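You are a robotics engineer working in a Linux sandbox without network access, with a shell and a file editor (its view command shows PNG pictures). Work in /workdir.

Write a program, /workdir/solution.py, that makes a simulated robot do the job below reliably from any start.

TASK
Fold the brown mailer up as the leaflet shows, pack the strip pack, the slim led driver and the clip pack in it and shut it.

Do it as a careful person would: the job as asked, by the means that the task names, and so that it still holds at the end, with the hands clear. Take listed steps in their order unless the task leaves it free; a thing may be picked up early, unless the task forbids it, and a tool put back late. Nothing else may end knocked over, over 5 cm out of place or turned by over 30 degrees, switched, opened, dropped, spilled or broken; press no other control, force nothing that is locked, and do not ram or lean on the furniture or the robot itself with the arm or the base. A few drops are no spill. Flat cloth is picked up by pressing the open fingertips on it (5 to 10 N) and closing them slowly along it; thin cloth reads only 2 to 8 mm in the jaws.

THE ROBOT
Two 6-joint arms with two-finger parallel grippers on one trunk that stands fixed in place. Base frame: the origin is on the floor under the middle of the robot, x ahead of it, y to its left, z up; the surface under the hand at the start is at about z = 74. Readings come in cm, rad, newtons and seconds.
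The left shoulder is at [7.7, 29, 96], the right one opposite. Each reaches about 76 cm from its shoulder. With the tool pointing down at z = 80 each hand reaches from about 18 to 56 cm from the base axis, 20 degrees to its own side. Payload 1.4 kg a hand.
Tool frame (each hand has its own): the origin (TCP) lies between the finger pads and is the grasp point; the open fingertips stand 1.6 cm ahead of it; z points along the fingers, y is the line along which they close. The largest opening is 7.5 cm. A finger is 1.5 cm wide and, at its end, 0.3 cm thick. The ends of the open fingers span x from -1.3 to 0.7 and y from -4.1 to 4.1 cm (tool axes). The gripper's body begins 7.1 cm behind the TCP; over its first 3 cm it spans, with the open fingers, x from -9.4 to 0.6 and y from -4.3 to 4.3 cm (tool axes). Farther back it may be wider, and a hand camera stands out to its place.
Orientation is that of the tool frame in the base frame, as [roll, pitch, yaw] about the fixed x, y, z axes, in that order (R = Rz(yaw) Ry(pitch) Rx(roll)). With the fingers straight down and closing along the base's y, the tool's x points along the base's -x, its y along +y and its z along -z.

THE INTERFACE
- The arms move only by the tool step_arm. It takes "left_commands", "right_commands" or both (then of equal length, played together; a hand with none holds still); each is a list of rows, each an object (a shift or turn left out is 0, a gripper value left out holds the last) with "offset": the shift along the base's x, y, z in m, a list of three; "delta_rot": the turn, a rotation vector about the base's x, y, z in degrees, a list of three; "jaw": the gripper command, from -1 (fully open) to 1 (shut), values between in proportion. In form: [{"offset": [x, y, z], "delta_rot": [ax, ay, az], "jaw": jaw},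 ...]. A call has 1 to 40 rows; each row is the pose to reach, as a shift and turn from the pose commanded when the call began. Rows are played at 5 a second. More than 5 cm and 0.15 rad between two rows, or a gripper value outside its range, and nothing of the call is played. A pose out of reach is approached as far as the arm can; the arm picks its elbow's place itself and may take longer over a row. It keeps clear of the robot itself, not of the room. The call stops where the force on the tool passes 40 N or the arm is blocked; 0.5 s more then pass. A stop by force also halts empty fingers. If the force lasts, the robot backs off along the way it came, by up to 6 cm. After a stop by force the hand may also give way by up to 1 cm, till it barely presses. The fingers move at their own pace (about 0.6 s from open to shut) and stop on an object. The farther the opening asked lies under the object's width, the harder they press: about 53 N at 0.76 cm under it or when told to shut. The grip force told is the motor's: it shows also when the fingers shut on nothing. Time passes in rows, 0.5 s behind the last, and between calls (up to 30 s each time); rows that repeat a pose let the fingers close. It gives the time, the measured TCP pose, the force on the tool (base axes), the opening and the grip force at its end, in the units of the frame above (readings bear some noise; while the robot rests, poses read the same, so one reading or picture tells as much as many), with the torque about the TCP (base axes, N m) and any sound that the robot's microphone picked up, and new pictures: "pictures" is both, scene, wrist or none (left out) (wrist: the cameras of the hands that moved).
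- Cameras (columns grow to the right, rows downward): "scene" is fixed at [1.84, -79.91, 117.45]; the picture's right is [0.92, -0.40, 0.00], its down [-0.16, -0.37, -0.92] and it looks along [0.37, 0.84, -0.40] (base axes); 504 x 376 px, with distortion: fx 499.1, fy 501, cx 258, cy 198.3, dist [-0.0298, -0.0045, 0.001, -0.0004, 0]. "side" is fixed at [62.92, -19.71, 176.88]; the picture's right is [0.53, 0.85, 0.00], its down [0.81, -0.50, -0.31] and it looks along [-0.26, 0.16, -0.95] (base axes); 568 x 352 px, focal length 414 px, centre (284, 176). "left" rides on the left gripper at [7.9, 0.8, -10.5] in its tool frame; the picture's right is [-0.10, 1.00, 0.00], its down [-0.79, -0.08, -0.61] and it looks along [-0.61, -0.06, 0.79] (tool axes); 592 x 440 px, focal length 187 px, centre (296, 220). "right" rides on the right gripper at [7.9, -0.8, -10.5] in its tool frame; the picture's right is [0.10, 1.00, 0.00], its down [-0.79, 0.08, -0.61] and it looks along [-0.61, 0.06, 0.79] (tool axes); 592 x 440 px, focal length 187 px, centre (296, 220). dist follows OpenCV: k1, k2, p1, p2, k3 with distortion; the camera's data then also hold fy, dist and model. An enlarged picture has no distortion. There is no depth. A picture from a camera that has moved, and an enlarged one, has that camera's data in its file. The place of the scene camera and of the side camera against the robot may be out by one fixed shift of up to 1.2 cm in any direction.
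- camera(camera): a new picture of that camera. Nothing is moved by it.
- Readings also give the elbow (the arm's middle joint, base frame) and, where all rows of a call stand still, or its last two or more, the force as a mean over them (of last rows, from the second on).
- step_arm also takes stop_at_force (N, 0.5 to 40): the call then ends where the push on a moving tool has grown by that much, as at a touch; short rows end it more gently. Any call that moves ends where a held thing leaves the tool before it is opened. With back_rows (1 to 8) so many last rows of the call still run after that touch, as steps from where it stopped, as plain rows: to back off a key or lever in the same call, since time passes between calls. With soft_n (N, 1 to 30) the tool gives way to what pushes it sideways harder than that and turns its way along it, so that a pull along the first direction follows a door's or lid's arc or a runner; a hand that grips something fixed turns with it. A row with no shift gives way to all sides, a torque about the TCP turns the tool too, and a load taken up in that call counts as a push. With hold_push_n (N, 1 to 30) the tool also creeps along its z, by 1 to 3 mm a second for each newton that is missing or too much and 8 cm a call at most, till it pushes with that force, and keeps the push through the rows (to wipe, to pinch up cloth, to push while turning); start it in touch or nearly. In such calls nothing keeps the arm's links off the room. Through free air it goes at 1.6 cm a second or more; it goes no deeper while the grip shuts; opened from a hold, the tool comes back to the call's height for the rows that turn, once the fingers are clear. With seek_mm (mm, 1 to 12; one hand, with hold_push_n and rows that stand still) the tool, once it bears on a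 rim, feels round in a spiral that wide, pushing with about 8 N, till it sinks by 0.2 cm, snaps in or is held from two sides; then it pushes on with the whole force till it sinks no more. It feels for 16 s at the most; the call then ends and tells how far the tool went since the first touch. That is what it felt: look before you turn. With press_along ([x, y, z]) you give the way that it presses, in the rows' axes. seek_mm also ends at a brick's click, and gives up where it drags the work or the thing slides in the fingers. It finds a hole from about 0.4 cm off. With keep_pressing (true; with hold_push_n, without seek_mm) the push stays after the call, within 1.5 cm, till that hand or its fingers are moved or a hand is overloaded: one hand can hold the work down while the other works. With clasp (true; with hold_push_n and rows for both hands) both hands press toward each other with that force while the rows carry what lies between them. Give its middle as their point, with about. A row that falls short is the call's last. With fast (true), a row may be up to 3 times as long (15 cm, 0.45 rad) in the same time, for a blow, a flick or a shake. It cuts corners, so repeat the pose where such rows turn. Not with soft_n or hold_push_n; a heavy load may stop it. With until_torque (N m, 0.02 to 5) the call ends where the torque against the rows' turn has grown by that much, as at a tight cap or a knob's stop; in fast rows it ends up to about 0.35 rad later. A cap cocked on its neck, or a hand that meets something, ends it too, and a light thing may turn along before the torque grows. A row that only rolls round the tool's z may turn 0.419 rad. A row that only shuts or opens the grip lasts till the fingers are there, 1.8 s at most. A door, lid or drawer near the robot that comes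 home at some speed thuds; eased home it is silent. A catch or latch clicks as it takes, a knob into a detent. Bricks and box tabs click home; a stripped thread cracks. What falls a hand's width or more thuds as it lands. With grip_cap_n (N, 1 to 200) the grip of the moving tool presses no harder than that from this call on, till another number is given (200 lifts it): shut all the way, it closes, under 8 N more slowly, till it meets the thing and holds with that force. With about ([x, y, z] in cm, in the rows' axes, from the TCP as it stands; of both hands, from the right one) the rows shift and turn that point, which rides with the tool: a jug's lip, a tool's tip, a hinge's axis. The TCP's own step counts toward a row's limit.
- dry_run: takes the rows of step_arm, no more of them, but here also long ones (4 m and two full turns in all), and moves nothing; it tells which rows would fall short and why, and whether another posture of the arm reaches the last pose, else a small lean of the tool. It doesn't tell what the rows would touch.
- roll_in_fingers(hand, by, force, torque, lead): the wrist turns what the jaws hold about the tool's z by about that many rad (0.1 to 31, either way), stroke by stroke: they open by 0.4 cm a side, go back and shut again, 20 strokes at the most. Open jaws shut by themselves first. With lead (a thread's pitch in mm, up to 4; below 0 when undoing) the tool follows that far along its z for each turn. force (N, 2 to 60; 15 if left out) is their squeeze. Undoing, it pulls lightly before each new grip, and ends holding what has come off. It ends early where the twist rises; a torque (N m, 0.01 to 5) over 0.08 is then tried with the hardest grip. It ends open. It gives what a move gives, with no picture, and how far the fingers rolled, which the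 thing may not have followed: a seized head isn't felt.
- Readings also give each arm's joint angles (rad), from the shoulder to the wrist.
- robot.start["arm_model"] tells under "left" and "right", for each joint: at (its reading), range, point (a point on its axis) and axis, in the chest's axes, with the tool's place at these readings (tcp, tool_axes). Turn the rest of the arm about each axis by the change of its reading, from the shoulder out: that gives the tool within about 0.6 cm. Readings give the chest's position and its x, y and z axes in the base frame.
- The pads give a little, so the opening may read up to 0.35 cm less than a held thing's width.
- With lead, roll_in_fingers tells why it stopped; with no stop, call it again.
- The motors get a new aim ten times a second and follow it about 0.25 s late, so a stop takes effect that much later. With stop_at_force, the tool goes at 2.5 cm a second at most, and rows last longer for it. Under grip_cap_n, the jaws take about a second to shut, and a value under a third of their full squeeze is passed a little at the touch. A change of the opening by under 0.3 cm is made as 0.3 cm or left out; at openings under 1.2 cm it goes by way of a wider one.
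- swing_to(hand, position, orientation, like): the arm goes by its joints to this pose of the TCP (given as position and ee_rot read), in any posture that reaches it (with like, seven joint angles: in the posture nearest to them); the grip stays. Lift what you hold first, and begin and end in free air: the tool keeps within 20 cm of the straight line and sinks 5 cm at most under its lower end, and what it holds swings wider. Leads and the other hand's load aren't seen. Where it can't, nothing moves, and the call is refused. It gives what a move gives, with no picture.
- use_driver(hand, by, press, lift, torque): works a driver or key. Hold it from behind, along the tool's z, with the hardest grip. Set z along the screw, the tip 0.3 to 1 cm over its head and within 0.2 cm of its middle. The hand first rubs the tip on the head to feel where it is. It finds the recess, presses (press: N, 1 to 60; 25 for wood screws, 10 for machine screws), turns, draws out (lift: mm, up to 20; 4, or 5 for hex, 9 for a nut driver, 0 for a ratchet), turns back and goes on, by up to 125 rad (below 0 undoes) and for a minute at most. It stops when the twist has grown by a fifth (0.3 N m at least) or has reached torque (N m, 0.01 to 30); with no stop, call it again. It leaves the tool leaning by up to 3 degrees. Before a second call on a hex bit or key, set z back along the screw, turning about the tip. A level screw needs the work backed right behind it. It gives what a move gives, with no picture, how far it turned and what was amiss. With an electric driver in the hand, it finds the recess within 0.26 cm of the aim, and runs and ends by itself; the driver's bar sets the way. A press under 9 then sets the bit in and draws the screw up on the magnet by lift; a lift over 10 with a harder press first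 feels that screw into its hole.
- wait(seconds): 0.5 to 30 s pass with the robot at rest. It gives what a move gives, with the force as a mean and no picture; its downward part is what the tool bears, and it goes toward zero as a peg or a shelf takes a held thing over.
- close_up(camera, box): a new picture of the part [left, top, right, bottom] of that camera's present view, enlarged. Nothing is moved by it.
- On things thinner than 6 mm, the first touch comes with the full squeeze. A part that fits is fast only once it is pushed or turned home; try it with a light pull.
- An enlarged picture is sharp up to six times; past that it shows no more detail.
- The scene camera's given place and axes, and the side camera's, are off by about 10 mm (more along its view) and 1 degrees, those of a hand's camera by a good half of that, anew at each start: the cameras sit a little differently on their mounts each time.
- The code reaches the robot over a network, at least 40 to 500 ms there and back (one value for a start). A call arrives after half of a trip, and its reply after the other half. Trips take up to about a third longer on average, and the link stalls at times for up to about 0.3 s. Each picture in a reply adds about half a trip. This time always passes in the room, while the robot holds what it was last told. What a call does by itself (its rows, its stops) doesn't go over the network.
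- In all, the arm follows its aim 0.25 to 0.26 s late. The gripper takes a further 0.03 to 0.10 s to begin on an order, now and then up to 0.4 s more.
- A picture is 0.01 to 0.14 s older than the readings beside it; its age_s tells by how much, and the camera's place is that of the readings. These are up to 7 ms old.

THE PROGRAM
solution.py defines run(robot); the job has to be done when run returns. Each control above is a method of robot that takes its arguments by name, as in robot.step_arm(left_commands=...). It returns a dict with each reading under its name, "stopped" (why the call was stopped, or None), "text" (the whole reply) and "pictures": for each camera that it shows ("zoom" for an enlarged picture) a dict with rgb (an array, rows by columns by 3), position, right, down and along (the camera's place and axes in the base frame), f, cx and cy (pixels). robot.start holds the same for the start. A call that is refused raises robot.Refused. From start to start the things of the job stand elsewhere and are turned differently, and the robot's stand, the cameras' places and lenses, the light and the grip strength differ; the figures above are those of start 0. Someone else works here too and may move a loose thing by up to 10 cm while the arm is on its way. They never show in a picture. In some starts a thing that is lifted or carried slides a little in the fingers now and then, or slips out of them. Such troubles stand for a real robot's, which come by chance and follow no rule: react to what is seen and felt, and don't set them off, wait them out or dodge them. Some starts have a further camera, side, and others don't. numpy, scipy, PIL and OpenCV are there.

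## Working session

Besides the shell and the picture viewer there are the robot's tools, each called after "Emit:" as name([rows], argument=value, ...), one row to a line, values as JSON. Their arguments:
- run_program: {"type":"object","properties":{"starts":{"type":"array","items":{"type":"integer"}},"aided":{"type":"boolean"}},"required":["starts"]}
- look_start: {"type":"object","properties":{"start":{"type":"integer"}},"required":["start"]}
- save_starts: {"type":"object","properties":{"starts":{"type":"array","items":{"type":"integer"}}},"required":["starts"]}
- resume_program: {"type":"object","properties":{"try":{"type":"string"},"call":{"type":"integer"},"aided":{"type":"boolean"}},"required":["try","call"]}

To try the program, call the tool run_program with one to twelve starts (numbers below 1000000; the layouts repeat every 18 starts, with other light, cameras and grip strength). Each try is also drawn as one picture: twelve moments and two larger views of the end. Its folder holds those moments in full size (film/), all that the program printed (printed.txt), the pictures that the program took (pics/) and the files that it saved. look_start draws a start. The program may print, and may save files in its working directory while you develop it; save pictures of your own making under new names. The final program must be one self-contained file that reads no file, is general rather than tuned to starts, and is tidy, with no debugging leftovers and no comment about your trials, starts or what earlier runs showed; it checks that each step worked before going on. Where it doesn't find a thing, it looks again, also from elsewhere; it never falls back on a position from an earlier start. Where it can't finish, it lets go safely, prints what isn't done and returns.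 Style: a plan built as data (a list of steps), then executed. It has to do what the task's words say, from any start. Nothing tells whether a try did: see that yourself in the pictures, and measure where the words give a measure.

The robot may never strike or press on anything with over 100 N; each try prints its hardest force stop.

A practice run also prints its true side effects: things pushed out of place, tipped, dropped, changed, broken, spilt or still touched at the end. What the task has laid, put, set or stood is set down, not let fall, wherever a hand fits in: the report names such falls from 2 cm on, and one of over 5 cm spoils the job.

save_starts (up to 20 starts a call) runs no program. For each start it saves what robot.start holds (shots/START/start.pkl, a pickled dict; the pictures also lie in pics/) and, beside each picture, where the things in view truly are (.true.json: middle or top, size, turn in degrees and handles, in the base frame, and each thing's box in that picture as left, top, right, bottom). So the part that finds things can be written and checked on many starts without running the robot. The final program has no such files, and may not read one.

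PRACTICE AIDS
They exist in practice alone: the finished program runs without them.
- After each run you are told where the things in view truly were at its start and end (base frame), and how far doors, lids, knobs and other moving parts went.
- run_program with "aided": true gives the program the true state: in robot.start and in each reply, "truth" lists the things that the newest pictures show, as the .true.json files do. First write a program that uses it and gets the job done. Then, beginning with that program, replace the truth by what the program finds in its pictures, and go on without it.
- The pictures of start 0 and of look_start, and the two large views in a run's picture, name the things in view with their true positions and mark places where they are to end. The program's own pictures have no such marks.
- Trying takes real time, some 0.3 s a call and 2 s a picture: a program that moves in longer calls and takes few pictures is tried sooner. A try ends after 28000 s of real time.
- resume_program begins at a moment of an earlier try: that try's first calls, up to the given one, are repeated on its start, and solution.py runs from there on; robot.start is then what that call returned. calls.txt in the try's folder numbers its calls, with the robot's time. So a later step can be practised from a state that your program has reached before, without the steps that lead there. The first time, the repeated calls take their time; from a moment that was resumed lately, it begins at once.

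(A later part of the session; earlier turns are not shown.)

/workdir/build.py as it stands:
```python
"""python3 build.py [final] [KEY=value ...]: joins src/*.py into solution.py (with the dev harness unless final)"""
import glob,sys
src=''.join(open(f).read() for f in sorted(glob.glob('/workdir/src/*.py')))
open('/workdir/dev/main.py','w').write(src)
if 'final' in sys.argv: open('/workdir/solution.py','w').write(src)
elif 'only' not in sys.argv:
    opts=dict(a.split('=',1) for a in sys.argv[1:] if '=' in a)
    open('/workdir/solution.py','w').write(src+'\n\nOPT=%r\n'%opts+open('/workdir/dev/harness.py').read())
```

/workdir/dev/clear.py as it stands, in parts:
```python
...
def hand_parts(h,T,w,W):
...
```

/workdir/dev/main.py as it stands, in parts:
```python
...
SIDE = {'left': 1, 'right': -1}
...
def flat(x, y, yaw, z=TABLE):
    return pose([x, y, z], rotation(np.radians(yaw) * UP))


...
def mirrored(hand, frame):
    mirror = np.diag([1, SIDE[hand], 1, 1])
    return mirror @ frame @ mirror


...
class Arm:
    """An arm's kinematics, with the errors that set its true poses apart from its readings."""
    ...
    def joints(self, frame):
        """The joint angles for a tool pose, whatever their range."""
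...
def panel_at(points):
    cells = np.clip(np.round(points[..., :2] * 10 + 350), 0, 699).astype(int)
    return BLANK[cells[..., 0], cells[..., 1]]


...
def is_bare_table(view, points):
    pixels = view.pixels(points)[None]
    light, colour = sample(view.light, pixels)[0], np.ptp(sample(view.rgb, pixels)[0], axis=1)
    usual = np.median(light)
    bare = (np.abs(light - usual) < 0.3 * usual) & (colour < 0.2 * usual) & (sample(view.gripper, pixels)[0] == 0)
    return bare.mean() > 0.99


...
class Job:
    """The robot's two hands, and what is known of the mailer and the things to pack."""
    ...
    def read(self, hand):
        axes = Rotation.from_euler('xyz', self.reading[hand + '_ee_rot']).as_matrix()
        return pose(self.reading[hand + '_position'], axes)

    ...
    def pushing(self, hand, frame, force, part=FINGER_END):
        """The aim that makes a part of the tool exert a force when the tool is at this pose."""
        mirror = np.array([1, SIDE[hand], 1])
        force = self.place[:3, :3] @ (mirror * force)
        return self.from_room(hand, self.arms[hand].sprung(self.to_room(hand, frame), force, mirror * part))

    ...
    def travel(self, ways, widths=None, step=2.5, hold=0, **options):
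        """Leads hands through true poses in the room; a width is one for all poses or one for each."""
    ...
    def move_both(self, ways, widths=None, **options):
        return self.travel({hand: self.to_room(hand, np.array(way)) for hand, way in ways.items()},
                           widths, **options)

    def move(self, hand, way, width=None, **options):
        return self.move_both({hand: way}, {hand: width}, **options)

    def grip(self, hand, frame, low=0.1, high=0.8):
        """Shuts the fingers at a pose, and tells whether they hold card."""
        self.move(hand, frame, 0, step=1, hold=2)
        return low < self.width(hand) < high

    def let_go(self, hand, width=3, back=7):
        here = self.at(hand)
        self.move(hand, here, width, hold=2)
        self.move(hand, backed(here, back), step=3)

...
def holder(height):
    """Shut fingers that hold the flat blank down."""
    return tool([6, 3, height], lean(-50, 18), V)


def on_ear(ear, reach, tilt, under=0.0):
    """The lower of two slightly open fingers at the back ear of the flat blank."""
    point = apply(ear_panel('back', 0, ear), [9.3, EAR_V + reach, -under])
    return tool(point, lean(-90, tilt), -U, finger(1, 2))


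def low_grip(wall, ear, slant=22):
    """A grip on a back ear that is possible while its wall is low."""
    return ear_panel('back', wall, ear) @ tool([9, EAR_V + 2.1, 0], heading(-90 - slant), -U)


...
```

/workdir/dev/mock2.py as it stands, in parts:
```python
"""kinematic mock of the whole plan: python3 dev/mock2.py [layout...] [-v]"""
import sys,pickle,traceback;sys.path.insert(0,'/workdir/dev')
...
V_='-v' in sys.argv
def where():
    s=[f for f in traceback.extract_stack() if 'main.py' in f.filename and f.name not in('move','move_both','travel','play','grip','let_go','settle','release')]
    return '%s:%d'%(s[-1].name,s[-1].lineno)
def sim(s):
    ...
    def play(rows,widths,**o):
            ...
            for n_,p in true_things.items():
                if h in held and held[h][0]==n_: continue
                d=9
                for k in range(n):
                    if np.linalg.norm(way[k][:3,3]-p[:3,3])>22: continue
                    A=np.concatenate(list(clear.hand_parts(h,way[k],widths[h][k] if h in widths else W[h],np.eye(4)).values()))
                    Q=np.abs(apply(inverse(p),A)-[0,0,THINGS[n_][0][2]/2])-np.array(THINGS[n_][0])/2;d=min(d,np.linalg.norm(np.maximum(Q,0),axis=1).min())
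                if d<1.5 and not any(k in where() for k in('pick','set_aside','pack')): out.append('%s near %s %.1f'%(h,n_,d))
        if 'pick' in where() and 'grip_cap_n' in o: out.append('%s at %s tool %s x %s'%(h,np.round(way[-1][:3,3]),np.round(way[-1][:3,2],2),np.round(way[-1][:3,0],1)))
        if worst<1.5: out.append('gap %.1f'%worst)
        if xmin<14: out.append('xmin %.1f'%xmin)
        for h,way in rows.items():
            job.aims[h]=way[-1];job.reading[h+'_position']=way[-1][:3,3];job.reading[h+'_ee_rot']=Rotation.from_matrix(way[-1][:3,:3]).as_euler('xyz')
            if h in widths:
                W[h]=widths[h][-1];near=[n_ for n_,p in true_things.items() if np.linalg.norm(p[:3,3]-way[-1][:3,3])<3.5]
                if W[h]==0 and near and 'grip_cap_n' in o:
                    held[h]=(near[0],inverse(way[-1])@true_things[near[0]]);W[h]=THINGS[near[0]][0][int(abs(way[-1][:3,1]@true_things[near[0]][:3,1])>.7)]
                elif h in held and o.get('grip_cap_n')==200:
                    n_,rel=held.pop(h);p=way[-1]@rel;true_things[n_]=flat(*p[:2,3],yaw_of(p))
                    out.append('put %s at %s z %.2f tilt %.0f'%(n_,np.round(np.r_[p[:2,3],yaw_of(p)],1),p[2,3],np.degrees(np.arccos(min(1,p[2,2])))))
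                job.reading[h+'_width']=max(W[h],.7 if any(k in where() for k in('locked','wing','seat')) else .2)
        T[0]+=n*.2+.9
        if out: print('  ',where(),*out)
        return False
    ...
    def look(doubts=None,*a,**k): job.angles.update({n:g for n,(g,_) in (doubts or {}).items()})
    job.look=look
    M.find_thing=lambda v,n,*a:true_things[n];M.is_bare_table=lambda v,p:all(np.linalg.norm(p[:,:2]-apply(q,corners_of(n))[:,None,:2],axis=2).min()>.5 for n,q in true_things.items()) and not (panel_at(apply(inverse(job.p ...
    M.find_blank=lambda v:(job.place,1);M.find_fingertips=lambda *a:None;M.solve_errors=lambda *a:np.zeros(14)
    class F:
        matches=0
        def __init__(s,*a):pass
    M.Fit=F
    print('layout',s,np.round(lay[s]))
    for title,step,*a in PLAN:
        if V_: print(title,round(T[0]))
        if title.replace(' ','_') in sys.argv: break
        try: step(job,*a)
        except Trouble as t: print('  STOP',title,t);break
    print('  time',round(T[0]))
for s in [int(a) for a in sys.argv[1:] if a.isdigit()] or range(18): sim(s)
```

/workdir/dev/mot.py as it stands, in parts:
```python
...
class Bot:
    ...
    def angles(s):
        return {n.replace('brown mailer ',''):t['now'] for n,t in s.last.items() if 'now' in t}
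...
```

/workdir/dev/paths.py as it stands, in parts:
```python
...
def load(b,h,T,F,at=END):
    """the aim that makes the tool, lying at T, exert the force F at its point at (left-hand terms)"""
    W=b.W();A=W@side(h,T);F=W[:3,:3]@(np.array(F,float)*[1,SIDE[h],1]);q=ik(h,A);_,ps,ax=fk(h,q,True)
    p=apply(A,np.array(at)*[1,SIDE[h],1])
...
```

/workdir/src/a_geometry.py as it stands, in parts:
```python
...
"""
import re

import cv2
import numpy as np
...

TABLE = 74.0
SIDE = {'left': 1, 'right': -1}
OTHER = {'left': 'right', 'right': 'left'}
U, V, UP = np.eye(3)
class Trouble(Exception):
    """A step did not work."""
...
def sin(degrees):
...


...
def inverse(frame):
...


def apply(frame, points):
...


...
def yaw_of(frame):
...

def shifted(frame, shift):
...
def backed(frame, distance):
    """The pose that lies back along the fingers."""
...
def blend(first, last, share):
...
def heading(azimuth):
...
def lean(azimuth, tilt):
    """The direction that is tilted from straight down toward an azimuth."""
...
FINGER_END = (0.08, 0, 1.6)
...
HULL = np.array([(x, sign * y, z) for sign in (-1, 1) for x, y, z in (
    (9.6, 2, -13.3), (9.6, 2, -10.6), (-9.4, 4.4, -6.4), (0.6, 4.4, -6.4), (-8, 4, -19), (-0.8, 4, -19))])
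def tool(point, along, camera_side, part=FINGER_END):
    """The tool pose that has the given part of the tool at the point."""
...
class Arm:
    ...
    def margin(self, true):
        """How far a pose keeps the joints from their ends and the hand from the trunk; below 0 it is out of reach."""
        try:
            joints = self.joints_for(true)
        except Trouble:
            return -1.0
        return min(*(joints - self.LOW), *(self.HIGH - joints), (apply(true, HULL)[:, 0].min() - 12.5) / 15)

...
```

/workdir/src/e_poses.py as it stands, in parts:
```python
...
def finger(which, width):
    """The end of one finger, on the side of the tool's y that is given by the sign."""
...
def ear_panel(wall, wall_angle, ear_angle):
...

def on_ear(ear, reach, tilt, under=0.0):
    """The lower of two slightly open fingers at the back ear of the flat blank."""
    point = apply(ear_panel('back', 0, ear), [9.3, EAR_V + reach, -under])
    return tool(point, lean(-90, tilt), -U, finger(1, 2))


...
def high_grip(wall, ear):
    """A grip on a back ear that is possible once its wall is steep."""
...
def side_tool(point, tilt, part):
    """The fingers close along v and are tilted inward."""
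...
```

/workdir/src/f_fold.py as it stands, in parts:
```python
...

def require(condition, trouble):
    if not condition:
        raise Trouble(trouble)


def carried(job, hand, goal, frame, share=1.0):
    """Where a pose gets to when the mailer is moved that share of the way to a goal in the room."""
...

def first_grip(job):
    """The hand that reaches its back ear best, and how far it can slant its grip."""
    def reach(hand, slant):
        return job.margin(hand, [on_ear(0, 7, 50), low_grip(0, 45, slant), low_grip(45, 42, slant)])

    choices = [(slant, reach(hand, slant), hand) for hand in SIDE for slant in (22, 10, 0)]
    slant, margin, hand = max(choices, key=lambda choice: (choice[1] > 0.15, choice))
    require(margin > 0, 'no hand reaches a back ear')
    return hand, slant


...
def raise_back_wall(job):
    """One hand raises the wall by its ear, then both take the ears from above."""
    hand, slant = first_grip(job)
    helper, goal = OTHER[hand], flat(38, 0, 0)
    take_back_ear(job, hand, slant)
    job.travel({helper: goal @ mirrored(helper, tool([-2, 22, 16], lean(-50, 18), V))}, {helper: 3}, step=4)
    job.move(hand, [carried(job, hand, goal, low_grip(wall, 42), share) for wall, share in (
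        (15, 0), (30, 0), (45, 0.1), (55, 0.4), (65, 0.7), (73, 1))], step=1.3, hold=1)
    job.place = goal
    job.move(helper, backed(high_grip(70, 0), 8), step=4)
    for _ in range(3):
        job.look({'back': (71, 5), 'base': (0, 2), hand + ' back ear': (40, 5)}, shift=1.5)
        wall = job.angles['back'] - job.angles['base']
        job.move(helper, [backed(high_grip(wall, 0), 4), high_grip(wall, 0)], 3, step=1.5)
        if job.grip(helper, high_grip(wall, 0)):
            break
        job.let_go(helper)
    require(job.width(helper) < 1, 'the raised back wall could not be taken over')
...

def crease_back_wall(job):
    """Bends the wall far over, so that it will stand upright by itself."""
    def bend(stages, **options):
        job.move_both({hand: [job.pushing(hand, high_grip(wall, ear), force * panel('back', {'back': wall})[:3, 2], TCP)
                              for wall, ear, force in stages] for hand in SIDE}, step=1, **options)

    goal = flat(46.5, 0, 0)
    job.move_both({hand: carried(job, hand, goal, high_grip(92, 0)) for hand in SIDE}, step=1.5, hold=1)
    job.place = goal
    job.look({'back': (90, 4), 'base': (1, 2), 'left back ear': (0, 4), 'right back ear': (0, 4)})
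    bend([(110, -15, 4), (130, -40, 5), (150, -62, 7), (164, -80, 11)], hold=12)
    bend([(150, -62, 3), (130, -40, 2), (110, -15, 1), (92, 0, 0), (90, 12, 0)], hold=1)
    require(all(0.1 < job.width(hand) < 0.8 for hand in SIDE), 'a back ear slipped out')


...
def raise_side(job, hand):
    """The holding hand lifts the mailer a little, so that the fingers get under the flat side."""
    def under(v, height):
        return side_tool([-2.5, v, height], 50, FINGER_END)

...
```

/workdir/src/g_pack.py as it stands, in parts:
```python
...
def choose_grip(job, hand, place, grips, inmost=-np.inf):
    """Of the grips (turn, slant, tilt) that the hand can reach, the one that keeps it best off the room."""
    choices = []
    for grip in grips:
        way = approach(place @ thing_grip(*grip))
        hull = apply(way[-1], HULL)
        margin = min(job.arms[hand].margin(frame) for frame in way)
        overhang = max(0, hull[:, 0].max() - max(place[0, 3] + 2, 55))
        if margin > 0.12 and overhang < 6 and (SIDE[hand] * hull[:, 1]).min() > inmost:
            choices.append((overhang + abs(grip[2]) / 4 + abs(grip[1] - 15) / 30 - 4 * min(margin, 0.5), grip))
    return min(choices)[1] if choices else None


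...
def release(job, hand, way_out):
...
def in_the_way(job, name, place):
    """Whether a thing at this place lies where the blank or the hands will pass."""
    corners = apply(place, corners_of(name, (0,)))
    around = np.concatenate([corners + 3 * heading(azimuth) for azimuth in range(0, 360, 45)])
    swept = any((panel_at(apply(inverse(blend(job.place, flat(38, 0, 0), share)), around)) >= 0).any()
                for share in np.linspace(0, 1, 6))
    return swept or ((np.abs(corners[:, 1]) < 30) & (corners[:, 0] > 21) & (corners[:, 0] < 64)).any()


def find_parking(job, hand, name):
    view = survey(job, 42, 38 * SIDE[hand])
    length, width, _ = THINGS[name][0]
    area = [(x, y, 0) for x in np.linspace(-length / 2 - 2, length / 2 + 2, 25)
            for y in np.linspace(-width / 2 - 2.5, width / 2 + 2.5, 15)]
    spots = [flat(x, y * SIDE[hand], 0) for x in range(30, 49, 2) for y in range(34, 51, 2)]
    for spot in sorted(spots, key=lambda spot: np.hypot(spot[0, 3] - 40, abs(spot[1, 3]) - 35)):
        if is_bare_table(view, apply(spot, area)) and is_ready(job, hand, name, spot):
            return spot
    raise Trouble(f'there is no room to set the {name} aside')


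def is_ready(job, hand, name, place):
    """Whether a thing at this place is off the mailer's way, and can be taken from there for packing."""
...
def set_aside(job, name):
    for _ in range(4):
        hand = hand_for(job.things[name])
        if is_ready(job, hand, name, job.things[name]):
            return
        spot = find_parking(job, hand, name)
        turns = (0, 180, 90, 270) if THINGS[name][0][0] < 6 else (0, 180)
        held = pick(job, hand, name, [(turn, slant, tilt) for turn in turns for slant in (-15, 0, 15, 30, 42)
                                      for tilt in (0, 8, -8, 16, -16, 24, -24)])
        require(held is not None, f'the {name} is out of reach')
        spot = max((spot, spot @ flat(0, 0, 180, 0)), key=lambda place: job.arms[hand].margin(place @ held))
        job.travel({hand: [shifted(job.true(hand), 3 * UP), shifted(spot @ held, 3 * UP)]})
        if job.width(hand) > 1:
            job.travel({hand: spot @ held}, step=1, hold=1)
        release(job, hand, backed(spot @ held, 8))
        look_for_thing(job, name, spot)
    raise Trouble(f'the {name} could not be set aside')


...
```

View /workdir/tmp/a.png

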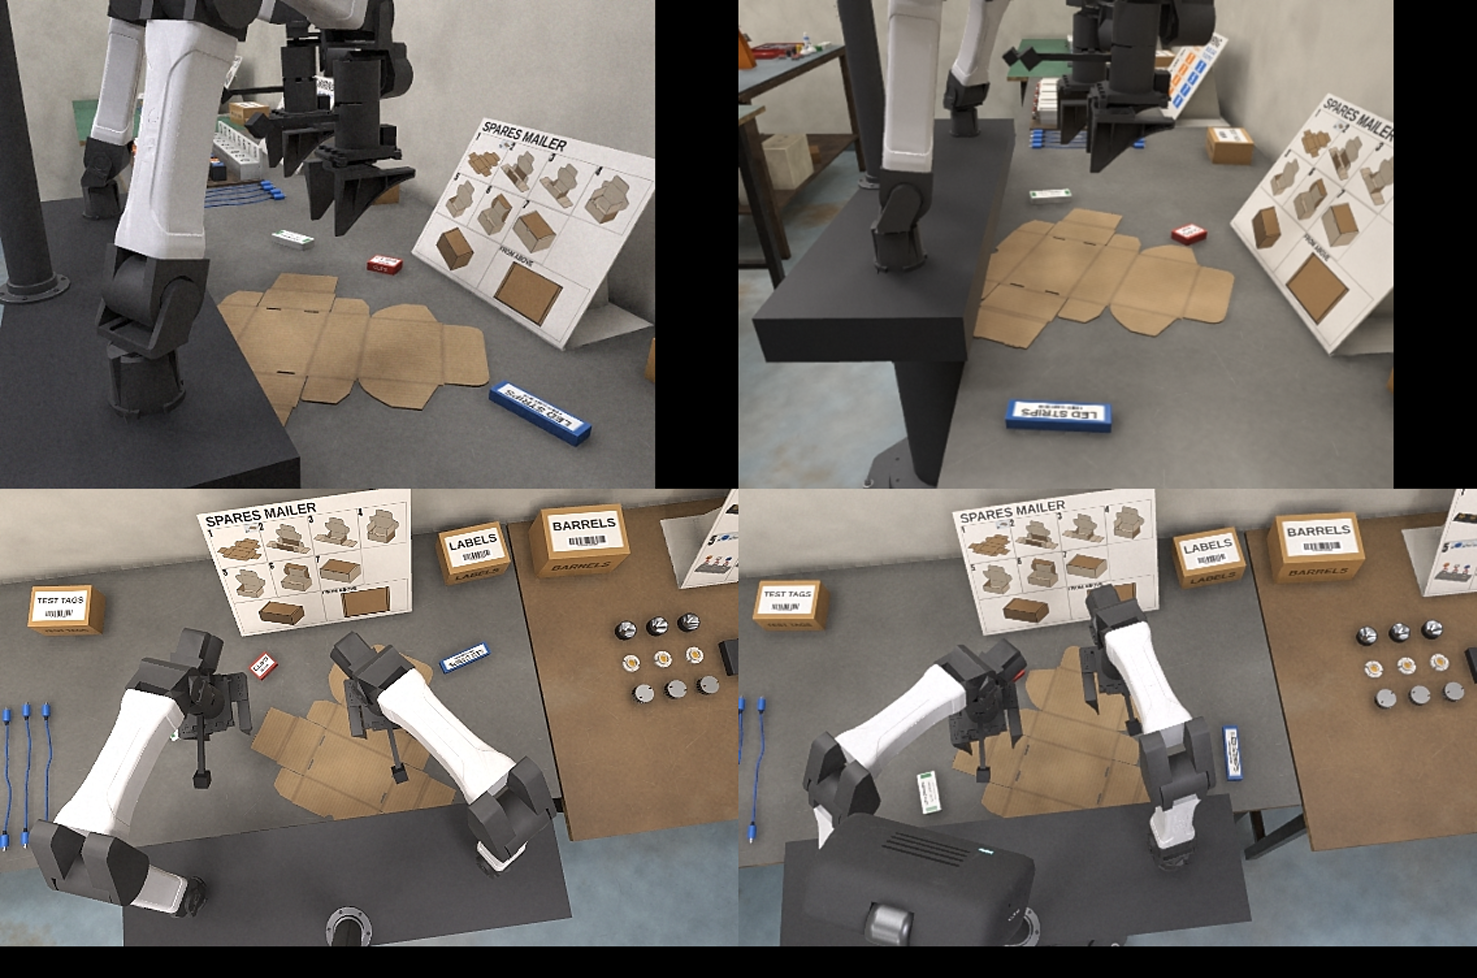

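```bash
cd /workdir && cat > sub.py <<'EOF'
def sub(f,a,b):
    f='/workdir/src/'+f if '/' not in f else f
    s=open(f).read();assert s.count(a)==1,(f,s.count(a),a);open(f,'w').write(s.replace(a,b))
EOF
grep -h "^limit" runs/*/log.txt | cut -c1-30 | tr '\n' ';'; cat > tmp/c3.py <<'EOF'
import sys,pickle;sys.path.insert(0,'/workdir/dev')
from main import *
import clear
lay=pickle.load(open('/workdir/tmp/lay.pkl','rb'))
arms={h:Arm(h,np.eye(4)) for h in SIDE}
def slab(h,T):
    P=clear.hand_parts(h,T,2,np.eye(4));o={}
    for n,A in P.items(): o[n]=np.linalg.norm(np.maximum(np.c_[A[:,0]-14,np.abs(A[:,2]-87)-2.2,np.abs(A[:,1])-40],0),axis=1).min()
    n=min(o,key=o.get);return '%s %.1f'%(n,o[n])
def jm(h,T):
    try:q=arms[h].joints(T)
    except Trouble: return -1
    return min(*(q-Arm.LOW),*(Arm.HIGH-q))
for s in (14,7,3,4,11,5,17,9):
    P=flat(*lay[s])
    for h in SIDE:
        print(s,h,*['%.2f %s |'%(jm(h,P@mirrored(h,f)),slab(h,P@mirrored(h,f))) for f in (on_ear(35,10,45),on_ear(0,7,50),low_grip(0,45,22),low_grip(0,45,0),low_grip(45,42,22),holder(0))])
EOF
python3 tmp/c3.py
```

```text
limit 0 180 5 45 left hand wou;limit 0 180 20 19.8 left hand ;limit 0 90 5 45 left hand woul;limit 0 90 20 20.9 left hand w;limit 0 -90 5 45 left hand wou;limit 0 -90 20 20.9 left hand ;limit 20 180 5 45 left hand wo;limit 20 180 20 30.8 left hand;limit 20 90 5 45 left hand wou;limit 20 90 20 24.2 left hand ;limit 20 -90 5 45 left hand wo;limit 20 -90 20 24.2 left hand;limit 40 180 5 45 left hand wo;limit 40 180 20 33.0 left hand;limit 40 90 5 45 left hand wou;limit 40 90 20 29.7 left hand ;limit 40 -90 5 45 left hand wo;limit 40 -90 20 31.9 left hand;14 left 0.04 arm 20.4 | 0.12 arm 19.0 | -1.00 tip- 27.0 | 0.44 arm 19.6 | 0.76 cam 22.3 | 0.86 rail 10.5 |
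14 right 0.30 cam 0.0 | 0.27 cam 0.1 | 0.68 cam 5.1 | 0.26 cam 0.7 | 0.04 cam 0.2 | 0.77 cam 7.6 |
7 left -1.00 cam 31.5 | -1.00 cam 31.4 | -1.00 tip- 30.9 | -0.12 arm 20.1 | 0.45 arm 23.5 | 0.46 rail 14.0 |
7 right 0.20 cam 0.1 | 0.20 cam 0.9 | 0.68 cam 7.2 | 0.39 cam 3.1 | 0.36 cam 1.3 | 1.06 cam 10.3 |
3 left 0.55 arm 22.1 | 0.66 arm 20.6 | -1.00 cam 25.2 | 0.76 cam 19.6 | 0.83 cam 18.5 | 1.09 rail 10.6 |
3 right 0.70 cam 1.8 | 0.68 cam 2.3 | 0.76 cam 8.5 | 0.58 cam 3.7 | 0.27 cam 1.5 | 0.59 cam 9.8 |
4 left 0.75 cam 14.2 | 0.67 cam 14.2 | 0.43 cam 19.0 | 0.75 cam 13.7 | 0.72 cam 10.8 | 0.94 j4 12.4 |
4 right 0.75 cam 12.8 | 0.67 cam 12.8 | 0.60 cam 17.9 | 0.78 cam 12.6 | 0.68 cam 9.6 | 1.09 j4 12.3 |
11 left -1.00 cam 32.3 | -1.00 cam 32.3 | -1.00 cam 36.9 | -1.00 cam 31.5 | 0.81 arm 23.2 | 0.90 arm 20.3 |
11 right 0.53 arm 22.9 | 0.66 arm 21.7 | -1.00 cam 33.1 | 0.76 arm 22.3 | 0.84 arm 24.6 | 1.03 arm 22.2 |
5 left -1.00 cam 34.8 | -1.00 cam 34.8 | -1.00 cam 38.4 | -1.00 cam 32.8 | 0.76 arm 21.8 | 0.88 arm 19.8 |
5 right 0.76 cam 19.4 | 0.67 cam 19.6 | 0.32 arm 21.2 | 0.79 cam 20.8 | 0.91 cam 17.7 | 1.16 arm 22.4 |
17 left -1.00 cam 33.5 | -1.00 cam 33.3 | -1.00 tip- 34.0 | -1.00 cam 30.1 | 0.42 arm 23.0 | 0.49 rail 17.7 |
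17 right 0.43 cam 5.1 | 0.42 cam 5.5 | 0.74 cam 12.3 | 0.60 cam 7.9 | 0.50 cam 5.0 | 1.04 cam 14.8 |
9 left 0.84 cam 18.0 | 0.77 cam 18.1 | 0.45 arm 17.3 | 0.89 cam 17.9 | 1.08 cam 14.9 | 0.78 arm 14.8 |
9 right 0.21 cam 19.9 | 0.29 cam 19.9 | -0.24 arm 19.9 | 0.55 cam 19.2 | 0.75 cam 16.4 | 0.77 j4 17.6 |
```

```bash
cd /workdir && python3 - <<'EOF'
from sub import sub
sub('a_geometry.py','''        return min(*(joints - self.LOW), *(self.HIGH - joints), (apply(true, HULL)[:, 0].min() - 12.5) / 15)''',
'''        off_trunk = np.linalg.norm(np.maximum(np.abs(apply(true, HULL)) - TRUNK, 0), axis=1).min()
        return min(*(joints - self.LOW), *(self.HIGH - joints), (off_trunk - 1) / 10)''')
sub('a_geometry.py','''TABLE = 74.0
''','''TABLE = 74.0
TRUNK = np.array([14, 41, 86])  # the front upper corner of the slab that bears the arms
''')
sub('e_poses.py','''def on_ear(ear, reach, tilt, under=0.0):''','''def on_ear(ear, reach, tilt, skew, under=0.0):''')
sub('e_poses.py','''    return tool(point, lean(-90, tilt), -U, finger(1, 2))''','''    return tool(point - 0.5 * sin(skew) * heading(90), lean(-90 - skew, tilt), heading(180 - skew), finger(1, 2))'''.replace("point - 0.5 * sin(skew) * heading(90)","point + 0.5 * sin(skew) * V"))
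s=open('src/f_fold.py').read()
a=s.index('def first_grip');b=s.index('def crease_back_wall')
s=s[:a]+'''def raising(job, hand):
    """The way of a hand that raises the back wall by its ear, and brings the mailer to the middle."""
    return [carried(job, hand, MIDDLE, low_grip(wall, 42), share) for wall, share in (
        (15, 0), (25, 0.15), (35, 0.4), (45, 0.65), (58, 0.9), (73, 1))]


def first_grip(job):
    """The hand that reaches its back ear best, the skew with which it pries and the slant of its grip."""
    def merit(choice):
        hand, skew, slant = choice
        poses = [on_ear(35, 10, 45, skew), on_ear(0, 7, 50, skew), low_grip(0, 45, slant)]
        margin = min(job.margin(hand, poses + raising(job, hand) * (slant == 22)), job.margin(OTHER[hand], [holder(0)]))
        return (True, slant, -abs(skew), margin) if margin > 0.15 else (False, 0, 0, margin)

    best = max(((hand, skew, slant) for hand in SIDE for skew in (0, 12, 24, -12) for slant in (22, 10, 0)), key=merit)
    require(merit(best)[-1] > 0, 'no hand reaches a back ear')
    return best


def pry_ear(job, hand, skew, force):
    """Lifts a flat ear by pushing a fingertip against its cut edge and raising it."""
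    def on_edge(ear, push, lift, reach=5.56):
        frame = ear_panel('back', 0, ear)
        return job.pushing(hand, on_ear(ear, reach, 50 - max(0, ear - 20), skew),
                           lift * max(ear, 0) * frame[:3, 2] - push * frame[:3, 1], finger(1, 2))

    job.move(hand, [shifted(on_ear(0, 6.4, 50, skew), height * UP) for height in (3, 0.7, -0.2)], 2, step=1.5)
    job.move(hand, [shifted(on_ear(0, 5.26, 50, skew), -0.15 * UP), on_edge(-6, force, 0)], step=0.3)
    job.move(hand, [on_edge(ear, force, 0.07) for ear in range(0, 46, 5)], step=0.4)
    job.move(hand, [on_edge(30, 0, 0), on_edge(25, 0, 0, 7.1), on_ear(25, 9, 45, skew)], step=0.6)


def take_back_ear(job, hand, skew, slant):
    helper, ear = OTHER[hand], hand + ' back ear'
    job.move_both({hand: on_ear(35, 10, 45, skew), helper: holder(10)}, {hand: 2, helper: 0}, step=4)
    job.look({ear: (job.angles[ear], 5)}, shift=2)
    job.move(helper, [holder(1.5), holder(0.6), holder(-0.8)], step=1.2)
    for force in (9, 11, 13, 15):
        if job.angles[ear] < 10:
            pry_ear(job, hand, skew, force)
            job.look({ear: (12, 10)})
        if job.angles[ear] >= 10:
            job.move(hand, [on_ear(angle, reach, 45, skew, 0.14) for angle, reach in (
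                (20, 7.5), (6, 6.8), (7, 4.8), (25, 4.6), (43, 4.4), (43, 2.4))], 2, step=1)
            job.move(hand, low_grip(0, 45, slant), 1.2)
            if job.grip(hand, low_grip(0, 45, slant)):
                job.move(helper, [holder(0.8), holder(12)], step=3)
                return
            job.let_go(hand, 2)
            job.look({ear: (12, 10)})
    raise Trouble('the back ear could not be lifted')


def bring_blank_near(job):
    """Draws the blank to where a hand can take a back ear with the slant that it needs."""
    hand, skew, slant = first_grip(job)
    if slant < 22:
        take_back_ear(job, hand, skew, slant)
        goal = flat(37, 3 * SIDE[hand], 14 * SIDE[hand])
        job.move(hand, [carried(job, hand, goal, low_grip(4, 45, slant), share) for share in (0, 0.5, 1)], step=1.5)
        job.place = goal
        job.move(hand, low_grip(0, 33, slant), step=1)
        job.let_go(hand, 2.5)
        job.look({hand + ' back ear': (20, 10)}, shift=2)


def raise_back_wall(job):
    """One hand raises the wall by its ear, then both take the ears from above."""
    hand, skew, slant = first_grip(job)
    helper = OTHER[hand]
    take_back_ear(job, hand, skew, slant)
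    job.travel({helper: MIDDLE @ mirrored(helper, tool([-2, 22, 16], lean(-50, 18), V))}, {helper: 3}, step=4)
    job.move(hand, raising(job, hand), step=1.3, hold=1)
    job.place = MIDDLE
'''+s[s.index("    job.move(helper, backed(high_grip(70, 0), 8), step=4)"):]
s=s.replace('''def require(condition''','''MIDDLE = flat(38, 0, 0)


def require(condition''')
open('src/f_fold.py','w').write(s)
sub('f_fold.py','''    def under(v, height):
        return side_tool([-2.5, v, height], 50, FINGER_END)''','''    def under(v, height):
        return side_tool([-2.5, v, height], np.interp(v, [22, 26], [50, 36]), FINGER_END)''')
sub('g_pack.py','''    swept = any((panel_at(apply(inverse(blend(job.place, flat(38, 0, 0), share)), around)) >= 0).any()
                for share in np.linspace(0, 1, 6))
    return swept or ((np.abs(corners[:, 1]) < 30) & (corners[:, 0] > 21) & (corners[:, 0] < 64)).any()''',
'''    swept = any((panel_at(apply(inverse(blend(job.place, MIDDLE, share)), around)) >= 0).any()
                for share in np.linspace(0, 1, 6))
    by_ear = np.abs(apply(inverse(job.place), corners)[:, :2] - [13, 20 * SIDE[first_grip(job)[0]]]) < 11
    by_box = np.abs(corners[:, :2] - [42, 0]) < [22, 32]
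    return swept or by_ear.all(1).any() or by_box.all(1).any()''')
sub('g_pack.py','for y in range(34, 51, 2)]','for y in range(35, 52, 2)]')
sub('g_pack.py','''        if margin > 0.12 and overhang < 6 and''','''        if margin > 0.12 and overhang < 6 and''')
sub('g_pack.py','''        spot = max((spot, spot @ flat(0, 0, 180, 0)), key=lambda place: job.arms[hand].margin(place @ held))
''','''        spot = max((spot @ flat(0, 0, turn, 0) for turn in (0, 180)),
                   key=lambda place: job.arms[hand].margin(backed(place @ held, 4)))
''')
sub('g_pack.py','''        release(job, hand, backed(spot @ held, 8))''','''        release(job, hand, [backed(spot @ held, 2), shifted(backed(spot @ held, 2), 8 * UP)])''')
s=open('dev/mock2.py').read()
s=s.replace("if 'pick' in where() and 'grip_cap_n' in o:","if V_ and 'pick' in where() and 'grip_cap_n' in o:").replace("if xmin<14: out.append('xmin %.1f'%xmin)","")
s=s.replace("if out: print('  ',where(),*out)","out=[o_ for o_ in out if V_ or not('0.01 j6' in o_ or '0.04 j4' in o_ or 'put' in o_ and 'pack:' in where())]\n        if out: print('  ',where(),*out)")
s=s.replace("'put %s at %s z %.2f tilt %.0f'%(n_,np.round(np.r_[p[:2,3],yaw_of(p)],1),p[2,3],np.degrees(np.arccos(min(1,p[2,2]))))","'put %s %s'%(n_[:5],np.round(p[:2,3]))")
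s=s.replace("    print('layout',s,np.round(lay[s]))","    print('layout',s,np.round(lay[s]),first_grip(job))").replace("    print('  time',round(T[0]))\n","")
open('dev/mock2.py','w').write(s)
EOF
python3 build.py fix=1 && (python3 dev/mock2.py 0 1 2 3 4 5 6 7 8 hold_the_lid > tmp/o1 2>&1 & python3 dev/mock2.py 9 10 11 12 13 14 15 16 17 hold_the_lid > tmp/o2 2>&1; wait); cat tmp/o1 tmp/o2 | sed 's/set_aside:[0-9]* put//' | tr '\n' ';' | sed 's/layout/\n/g; s/  */ /g'
```

```text
 0 [ 34. -2. -21.] ('right', 0, 22); strip [ 40. -39.]; clip [38. 35.];
 1 [ 30. -14. -14.] ('right', 0, 22); strip [ 46. -51.]; slim [40. 35.]; clip [40. 43.];
 2 [36. 6. -7.] ('right', 0, 22); strip [ 40. -35.]; clip [34. 37.]; set_aside:1380 left margin 0.06 j3 row 2/5;
 3 [ 27. -10. -22.] ('right', 12, 22); slim [40. 35.]; clip [40. 43.];
 4 [28. 2. -1.] ('right', 0, 22); strip [ 40. -35.]; slim [40. 35.]; clip [40. 43.];
 5 [ 42. -4. -17.] ('right', 0, 22); strip [ 40. -43.]; slim [40. 37.]; set_aside:1377 left margin -0.10 j3 row 15/16; set_aside:1379 left margin -0.10 j3 row 0/4; set_aside:1380 left margin -0.10 j3 row 0/4 put clip [30. 35.]; set_aside:1380 left margin -0.10 j3 row 0/5;
 6 [ 31. -9. -16.] ('right', 0, 22); strip [ 30. -45.]; slim [40. 37.]; clip [30. 35.];
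 7 [ 31. 9. -36.] ('right', 24, 22); strip [ 42. -35.]; slim [38. 45.];
 8 [32. 0. 21.] ('left', 0, 22); strip [ 40. -39.];
 9 [ 33. -17. 2.] ('left', 0, 22); slim [40. 35.]; clip [40. 43.];
 10 [35. 0. -7.] ('right', 0, 22); strip [ 40. -41.];
 11 [44. -2. -5.] ('right', 0, 0); strip [ 40. -35.]; slim [40. 37.]; clip [40. 45.];
 12 [33. -3. 14.] ('left', 0, 22); strip [ 46. -39.]; slim [40. 35.]; clip [40. 43.];
 13 [31. 5. 6.] ('left', 0, 22); strip [ 40. -35.]; clip [34. 41.];
 14 [ 27. -4. -32.] ('left', -12, 0); strip [ 40. -35.]; slim [40. 43.]; clip [40. 35.];
 15 [ 33. -3. -13.] ('right', 0, 22); strip [ 44. -39.]; slim [40. 37.]; set_aside:1377 left margin -0.10 j3 row 13/14; set_aside:1379 left margin -0.10 j3 row 0/4; set_aside:1380 left margin -0.10 j3 row 0/4 put clip [30. 35.]; set_aside:1380 left margin -0.10 j3 row 0/5;
 16 [ 38. 4. -25.] ('right', 0, 22); strip [ 38. -35.]; clip [34. 35.];
 17 [ 34. 9. -32.] ('right', 0, 22); strip [ 40. -35.]; clip [44. 37.];
```

```bash
cd /workdir && cat > tmp/c3.py <<'EOF'
import sys,pickle;sys.path.insert(0,'/workdir/dev')
from main import *
lay=pickle.load(open('/workdir/tmp/lay.pkl','rb'))
class R: start=pickle.load(open('/workdir/shots/2/start.pkl','rb'))
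job=Job(R)
for s in (14,7,11):
    job.place=flat(*lay[s])
    for h in SIDE:
      for skew in (0,12,24,32):
        print(s,h,skew,np.round([job.margin(h,[f]) for f in [on_ear(35,10,45,skew),on_ear(0,7,50,skew)]],2),end='')
      print('\n   ',np.round([job.margin(h,[f]) for f in [low_grip(0,45,k) for k in (0,10,16,22)]+raising(job,h)],2))
EOF
python3 tmp/c3.py
```

```text
14 left 0 [0.04 0.12]14 left 12 [-1. -1.]14 left 24 [-1. -1.]14 left 32 [-1. -1.]
    [ 0.44 -1.   -1.   -1.   -1.    0.36  0.78  0.8   0.86  0.65]
14 right 0 [ 0.08 -0.1 ]14 right 12 [ 0.08 -0.1 ]14 right 24 [0.1  0.02]14 right 32 [0.18 0.18]
    [-0.04  0.14  0.27  0.41  0.12  0.31  0.62  0.74  0.8   0.65]
7 left 0 [-1. -1.]7 left 12 [-1. -1.]7 left 24 [-1. -1.]7 left 32 [-1. -1.]
    [-0.12 -1.   -1.   -1.   -1.   -0.05  0.5   0.76  0.84  0.65]
7 right 0 [ 0.1 -0.1]7 right 12 [0.14 0.01]7 right 24 [0.23 0.19]7 right 32 [0.32 0.33]
    [0.2  0.37 0.48 0.61 0.33 0.49 0.7  0.79 0.81 0.65]
11 left 0 [-1. -1.]11 left 12 [-1. -1.]11 left 24 [-1. -1.]11 left 32 [-1. -1.]
    [-1.   -1.   -1.   -1.   -1.   -1.    0.8   0.83  0.88  0.65]
11 right 0 [0.53 0.66]11 right 12 [ 0.02 -1.  ]11 right 24 [-1. -1.]11 right 32 [-1. -1.]
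    [ 0.76 -1.   -1.   -1.   -1.    0.64  0.8   0.84  0.89  0.65]
```

```bash
cd /workdir && python3 - <<'EOF'
from sub import sub
sub('f_fold.py','for skew in (0, 12, 24, -12)','for skew in (0, 12, 24, 33)')
sub('f_fold.py','if margin > 0.15 else','if margin > 0.11 else')
sub('f_fold.py','goal = flat(37, 3 * SIDE[hand], 14 * SIDE[hand])','goal = flat(min(37, job.place[0, 3]), 3 * SIDE[hand], 14 * SIDE[hand])')
sub('g_pack.py','''def find_parking(job, hand, name):
    view''','''def find_parking(job, hand, name):
    """Free places for a thing, the best first."""
    view''')
sub('g_pack.py','''    for spot in sorted(spots, key=lambda spot: np.hypot(spot[0, 3] - 40, abs(spot[1, 3]) - 35)):
        if is_bare_table(view, apply(spot, area)) and is_ready(job, hand, name, spot):
            return spot
    raise Trouble(f'there is no room to set the {name} aside')
''','''    spots.sort(key=lambda spot: np.hypot(spot[0, 3] - 40, 0.6 * (abs(spot[1, 3]) - 35)))
    spots = [spot for spot in spots if is_bare_table(view, apply(spot, area))]
    spots = list(islice((spot for spot in spots if is_ready(job, hand, name, spot)), 12))
    require(spots, f'there is no room to set the {name} aside')
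    return spots
''')
sub('g_pack.py','''        spot = find_parking(job, hand, name)''','''        spots = find_parking(job, hand, name)''')
sub('g_pack.py','''        spot = max((spot @ flat(0, 0, turn, 0) for turn in (0, 180)),
                   key=lambda place: job.arms[hand].margin(backed(place @ held, 4)))
''','''        spot = max((spot @ flat(0, 0, turn, 0) for spot in spots for turn in (0, 180)),
                   key=lambda place: min(0.2, job.arms[hand].margin(backed(place @ held, 3))))
''')
sub('a_geometry.py','import re\n','import re\nfrom itertools import islice\n')
EOF
python3 build.py fix=1 && python3 dev/mock2.py 2 5 14 15 raise_the_front_wall 2>&1 | sed 's/set_aside:[0-9]* put//' | tr '\n' ';' | sed 's/layout/\n/g; s/  */ /g'
```

```text
 2 [36. 6. -7.] ('right', 0, 22); strip [ 40. -35.]; clip [34. 47.];
 5 [ 42. -4. -17.] ('right', 0, 22); strip [ 40. -43.]; slim [40. 37.]; clip [40. 45.];
 14 [ 27. -4. -32.] ('right', 33, 22); strip [ 40. -41.]; slim [40. 43.]; clip [40. 35.];
 15 [ 33. -3. -13.] ('right', 0, 22); strip [ 42. -41.]; slim [40. 37.]; clip [40. 45.];
```

Emit:
resume_program(try="069_start2", call=25, aided=true)

```text
start 2: the program ran to its end; ended at 170 s after 71 calls; force stops 0; side effects: mailer back is still touched; picture: runs/070_start2/film.png
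truly, at the start (base frame, cm): brown mailer middle [36.3, 6.1, 74.1], turned -97.0 degrees; strip pack middle [26.1, -25.4, 74.8], turned -113.0 degrees; brown mailer inside top [36.7, 6.0, 74.3], turned -97.0 degrees; slim led driver middle [41.6, 39.9, 74.9], turned -89.0 degrees; clip pack middle [58.9, 34.8, 74.8], turned 174.0 degrees; brown mailer right front ear middle [25.9, -4.9, 74.1], turned to -0.0 degrees (shut 90.0, open 0.0); blue plug middle [26.3, 65.8, 74.7], turned -90.0 degrees; brown mailer right outer wall middle [34.8, -7.0, 74.1], turned to -0.0 degrees (shut 90.0, open 0.0); brown mailer right wall top middle [34.4, -10.7, 74.1], turned to 0.0 degrees (shut 90.0, open 0.0); brown mailer right inner wall middle [33.9, -14.3, 74.1], turned to 0.0 degrees (shut 90.0, open 0.0); brown mailer front wall middle [27.2, 7.1, 74.1], turned to 0.0 degrees (shut 90.0, open 0.0); blue test lead middle [40.7, 65.7, 74.3]; brown mailer right back ear middle [44.0, -7.0, 74.1], turned to 0.0 degrees (shut 90.0, open 0.0); brown mailer back wall middle [45.5, 5.0, 74.1], turned to -0.0 degrees (shut 90.0, open 0.0); brown mailer left front ear middle [28.7, 19.2, 74.1], turned to -0.0 degrees (shut 90.0, open 0.0); brown mailer right lid wing middle [53.3, -7.2, 74.1], turned to 0.0 degrees (shut 90.0, open 0.0)
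truly, at the end (base frame, cm): brown mailer middle [36.5, 6.0, 74.2], turned -97.0 degrees; strip pack middle [41.4, -35.2, 74.8], turned -179.0 degrees; brown mailer inside top [36.9, 6.0, 74.3], turned -97.0 degrees; slim led driver middle [41.6, 39.9, 74.9], turned -89.0 degrees; clip pack middle [48.7, 35.1, 74.8], turned 180.0 degrees; brown mailer back wall middle [45.7, 4.9, 74.1], turned to 0.1 degrees (shut 90.0, open 0.0); brown mailer right back ear middle [44.1, -7.1, 74.2], turned to 0.0 degrees (shut 90.0, open 0.0); brown mailer left back ear middle [47.0, 17.0, 74.2], turned to 0.0 degrees (shut 90.0, open 0.0); brown mailer right wall top middle [34.5, -10.7, 74.2], turned to -0.0 degrees (shut 90.0, open 0.0); brown mailer right inner wall middle [34.0, -14.3, 74.2], turned to -0.0 degrees (shut 90.0, open 0.0); brown mailer left outer wall middle [38.1, 19.2, 74.2], turned to 0.0 degrees (shut 90.0, open 0.0); brown mailer right outer wall middle [34.9, -7.1, 74.2], turned to 0.0 degrees (shut 90.0, open 0.0); brown mailer right lid wing middle [53.4, -7.3, 74.2], turned to -0.0 degrees (shut 90.0, open 0.0); brown mailer lid middle [54.7, 3.8, 74.2], turned to -0.0 degrees (shut 90.0, open 0.0); brown mailer left wall top middle [38.6, 22.8, 74.2], turned to -0.0 degrees (shut 90.0, open 0.0); brown mailer left lid wing middle [56.1, 14.9, 74.2], turned to 0.0 degrees (shut 90.0, open 0.0)
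truly, parts that move: brown mailer right front ear turns from 90 (shut) to 0 (open) degrees: -0 at the start, -0 to -0 on the way, -0 at the end; brown mailer right outer wall turns from 90 (shut) to 0 (open) degrees: -0 at the start, -0 to -0 on the way, 0 at the end; brown mailer right wall top turns from 90 (shut) to 0 (open) degrees: 0 at the start, 0 to 0 on the way, -0 at the end; brown mailer right inner wall turns from 90 (shut) to 0 (open) degrees: 0 at the start, 0 to 0 on the way, -0 at the end; brown mailer front wall turns from 90 (shut) to 0 (open) degrees: 0 at the start, 0 to 0 on the way, 0 at the end; brown mailer right back ear turns from 90 (shut) to 0 (open) degrees: 0 at the start, 0 to 0 on the way, 0 at the end; brown mailer back wall turns from 90 (shut) to 0 (open) degrees: -0 at the start, -0 to 0.1 on the way, 0.1 at the end; brown mailer left front ear turns from 90 (shut) to 0 (open) degrees: -0 at the start, -0 to -0 on the way, -0 at the end
STOPPED raise the back wall Trouble('the back ear could not be lifted')
```

```bash
cd /workdir && ./L 200 | head -50
```

```text
/workdir/runs/070_start2/
resumed 38.7_39.27_12.26_80.26_38.91_-6.59_80.97.pkl off [0.00 0.02 0.01 -0.01 -0.02 0.00 0.02]
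#26 41s survey:1253 L[1.3 22.2 18.1] lag[-0.1 -0.1 0.1] F[-4 -1 -1] w7.50 
#28 44s survey:1253 R[7.9 33.2 18.0] lag[-0.0 -0.1 -0.0] F[-3 1 -2] w7.50 
#30 46s survey:1253 L[5.3 22.7 18.0] lag[-0.0 -0.1 0.0] F[4 1 1] w7.50 
#32 48s survey:1253 R[11.8 32.8 18.0] lag[-0.1 -0.0 -0.0] F[3 -0 1] w7.50 
#34 51s survey:1253 L[8.0 0.9 18.2] lag[0.1 -0.1 0.2] F[-4 2 -1] w7.50 
#36 53s survey:1253 L[-4.4 3.5 18.0] lag[0.1 0.1 0.0] F[4 -2 0] w7.50 
#38 56s survey:1253 R[-2.1 16.6 18.0] lag[0.1 0.2 0.0] F[-4 2 -1] w7.50 L[0.5 28.3 18.1] lag[-0.1 0.1 0.1] F[-2 -0 -1] w7.50 
=== call 40, 57 s: set the strip pack aside
#41 60s survey:1253 R[13.1 42.9 18.1] lag[0.0 0.1 0.1] F[-4 -1 -1] w7.50 
#43 64s pick:1314 R[-6.4 32.6 8.3] lag[-0.0 -0.2 0.0] F[-1 1 2] w7.50 
#45 67s pick:1323 R[-6.5 32.7 0.4] lag[-0.1 -0.0 0.1] F[-1 -1 2] w5.61 
#46 71s pick:1324 R[-6.5 32.7 0.4] lag[-0.1 0.0 0.1] F[-0 0 0] w3.13 
#47 74s set_aside:1380 R[9.9 40.2 3.4] lag[0.1 -0.0 0.0] F[-3 0 0] w3.13 st[41.5 -35.2 77.7 -179.0 0.0]
#48 76s set_aside:1382 R[9.7 40.1 0.5] lag[0.0 -0.0 0.2] F[-0 0 2] w3.13 st[41.4 -35.2 74.9 -179.0 0.0]
#49 78s set_aside:1383/release:1334 R[9.7 40.1 0.5] lag[0.0 -0.0 0.2] F[-1 -0 1] w4.12 
#50 79s set_aside:1383/release:1335 R[9.6 40.1 10.2] lag[-0.1 -0.0 -0.2] F[2 0 -1] w4.12 
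#51 81s survey:1253 R[12.8 39.9 17.9] lag[0.0 0.1 -0.1] F[-4 0 -2] w7.50 
=== call 53, 82 s: set the slim led driver aside
=== call 54, 84 s: set the clip pack aside
#55 85s survey:1253 L[3.9 32.7 18.1] lag[-0.2 0.0 0.1] F[-4 -2 -0] w7.50 
#57 89s pick:1314 L[13.9 31.2 6.6] lag[-0.2 -0.0 -0.1] F[-3 -1 1] w7.50 
#59 92s pick:1323 L[19.5 30.9 0.8] lag[-0.1 -0.0 0.0] F[-3 -0 1] w6.60 
#60 96s pick:1324 L[19.5 30.9 0.8] lag[-0.1 0.0 0.1] F[-1 -0 1] w4.15 
#61 98s set_aside:1380 L[9.3 30.2 3.7] lag[-0.1 -0.1 -0.2] F[3 1 -2] w4.15 cl[48.7 35.1 77.7 180.0 0.0]
#62 99s set_aside:1382 L[9.3 30.2 0.8] lag[-0.1 -0.1 -0.1] F[-1 -0 2] w4.15 cl[48.7 35.1 74.9 180.0 0.0]
#63 101s set_aside:1383/release:1334 L[9.4 30.3 0.9] lag[0.0 -0.0 0.1] F[-2 -0 1] w5.15 
#64 103s set_aside:1383/release:1335 L[8.1 30.1 10.2] lag[-0.0 -0.0 -0.1] F[1 0 -3] w5.15 
#65 105s survey:1253 L[4.5 29.7 18.1] lag[0.1 -0.0 0.1] F[-6 -1 -2] w7.47 
=== call 67, 106 s: bring the blank near
=== call 68, 108 s: raise the back wall
#69 111s take_back_ear:972 R[9.3 17.1 6.5] lag[0.0 0.2 -0.0] F[-3 0 2] w2.05 L[5.9 3.1 10.0] lag[-0.1 0.1 0.0] F[-3 1 0] w0.00 
  LOOK take_back_ear:973 0.2s err[0.11 0.06 -0.09] Rbe -0/0 
#72 115s take_back_ear:974 L[6.0 3.2 0.1] lag[0.0 0.2 0.9] F[-9 3 27] w0.00 
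#73 117s pry_ear:964 R[9.3 15.4 0.8] lag[-0.0 0.1 0.1] F[-3 3 3] w2.05 
#74 120s pry_ear:965 R[9.3 13.2 1.6] lag[0.0 0.1 -0.1] F[2 0 -0] w2.05 
#75 124s pry_ear:966 R[9.8 10.6 5.3] lag[0.0 -0.1 0.1] F[-4 2 1] w2.05 
#76 128s pry_ear:967 R[9.4 17.0 4.4] lag[0.1 0.1 -0.2] F[3 -1 -2] w2.05 
  LOOK take_back_ear:978 0.2s err[0.10 0.06 -0.17] Rbe -0/0 
#79 131s pry_ear:964 R[9.3 15.2 0.8] lag[-0.0 0.0 0.1] F[-1 2 4] w2.05 
#80 133s pry_ear:965 R[9.2 13.0 1.9] lag[-0.0 0.1 -0.1] F[-2 0 1] w2.05 
#81 138s pry_ear:966 R[9.9 10.3 5.3] lag[0.1 -0.1 0.2] F[-3 1 2] w2.05 
#82 141s pry_ear:967 R[9.3 16.9 4.5] lag[-0.0 -0.0 -0.1] F[3 -0 -2] w2.05 
  LOOK take_back_ear:978 0.2s err[0.10 0.05 -0.06] Rbe -0/0 
#85 144s pry_ear:964 R[9.3 15.4 0.8] lag[0.0 0.1 0.1] F[-2 1 5] w2.05 
#86 147s pry_ear:965 R[9.3 12.7 2.3] lag[0.1 0.1 -0.0] F[-0 1 2] w2.05 
#87 151s pry_ear:966 R[9.9 10.2 5.4] lag[0.0 -0.0 0.2] F[-4 1 2] w2.05 
#88 155s pry_ear:967 R[9.4 17.0 4.5] lag[0.1 0.1 -0.1] F[3 -1 -2] w2.05 
  LOOK take_back_ear:978 0.2s err[0.08 0.06 0.02] Rbe -1/0 
```

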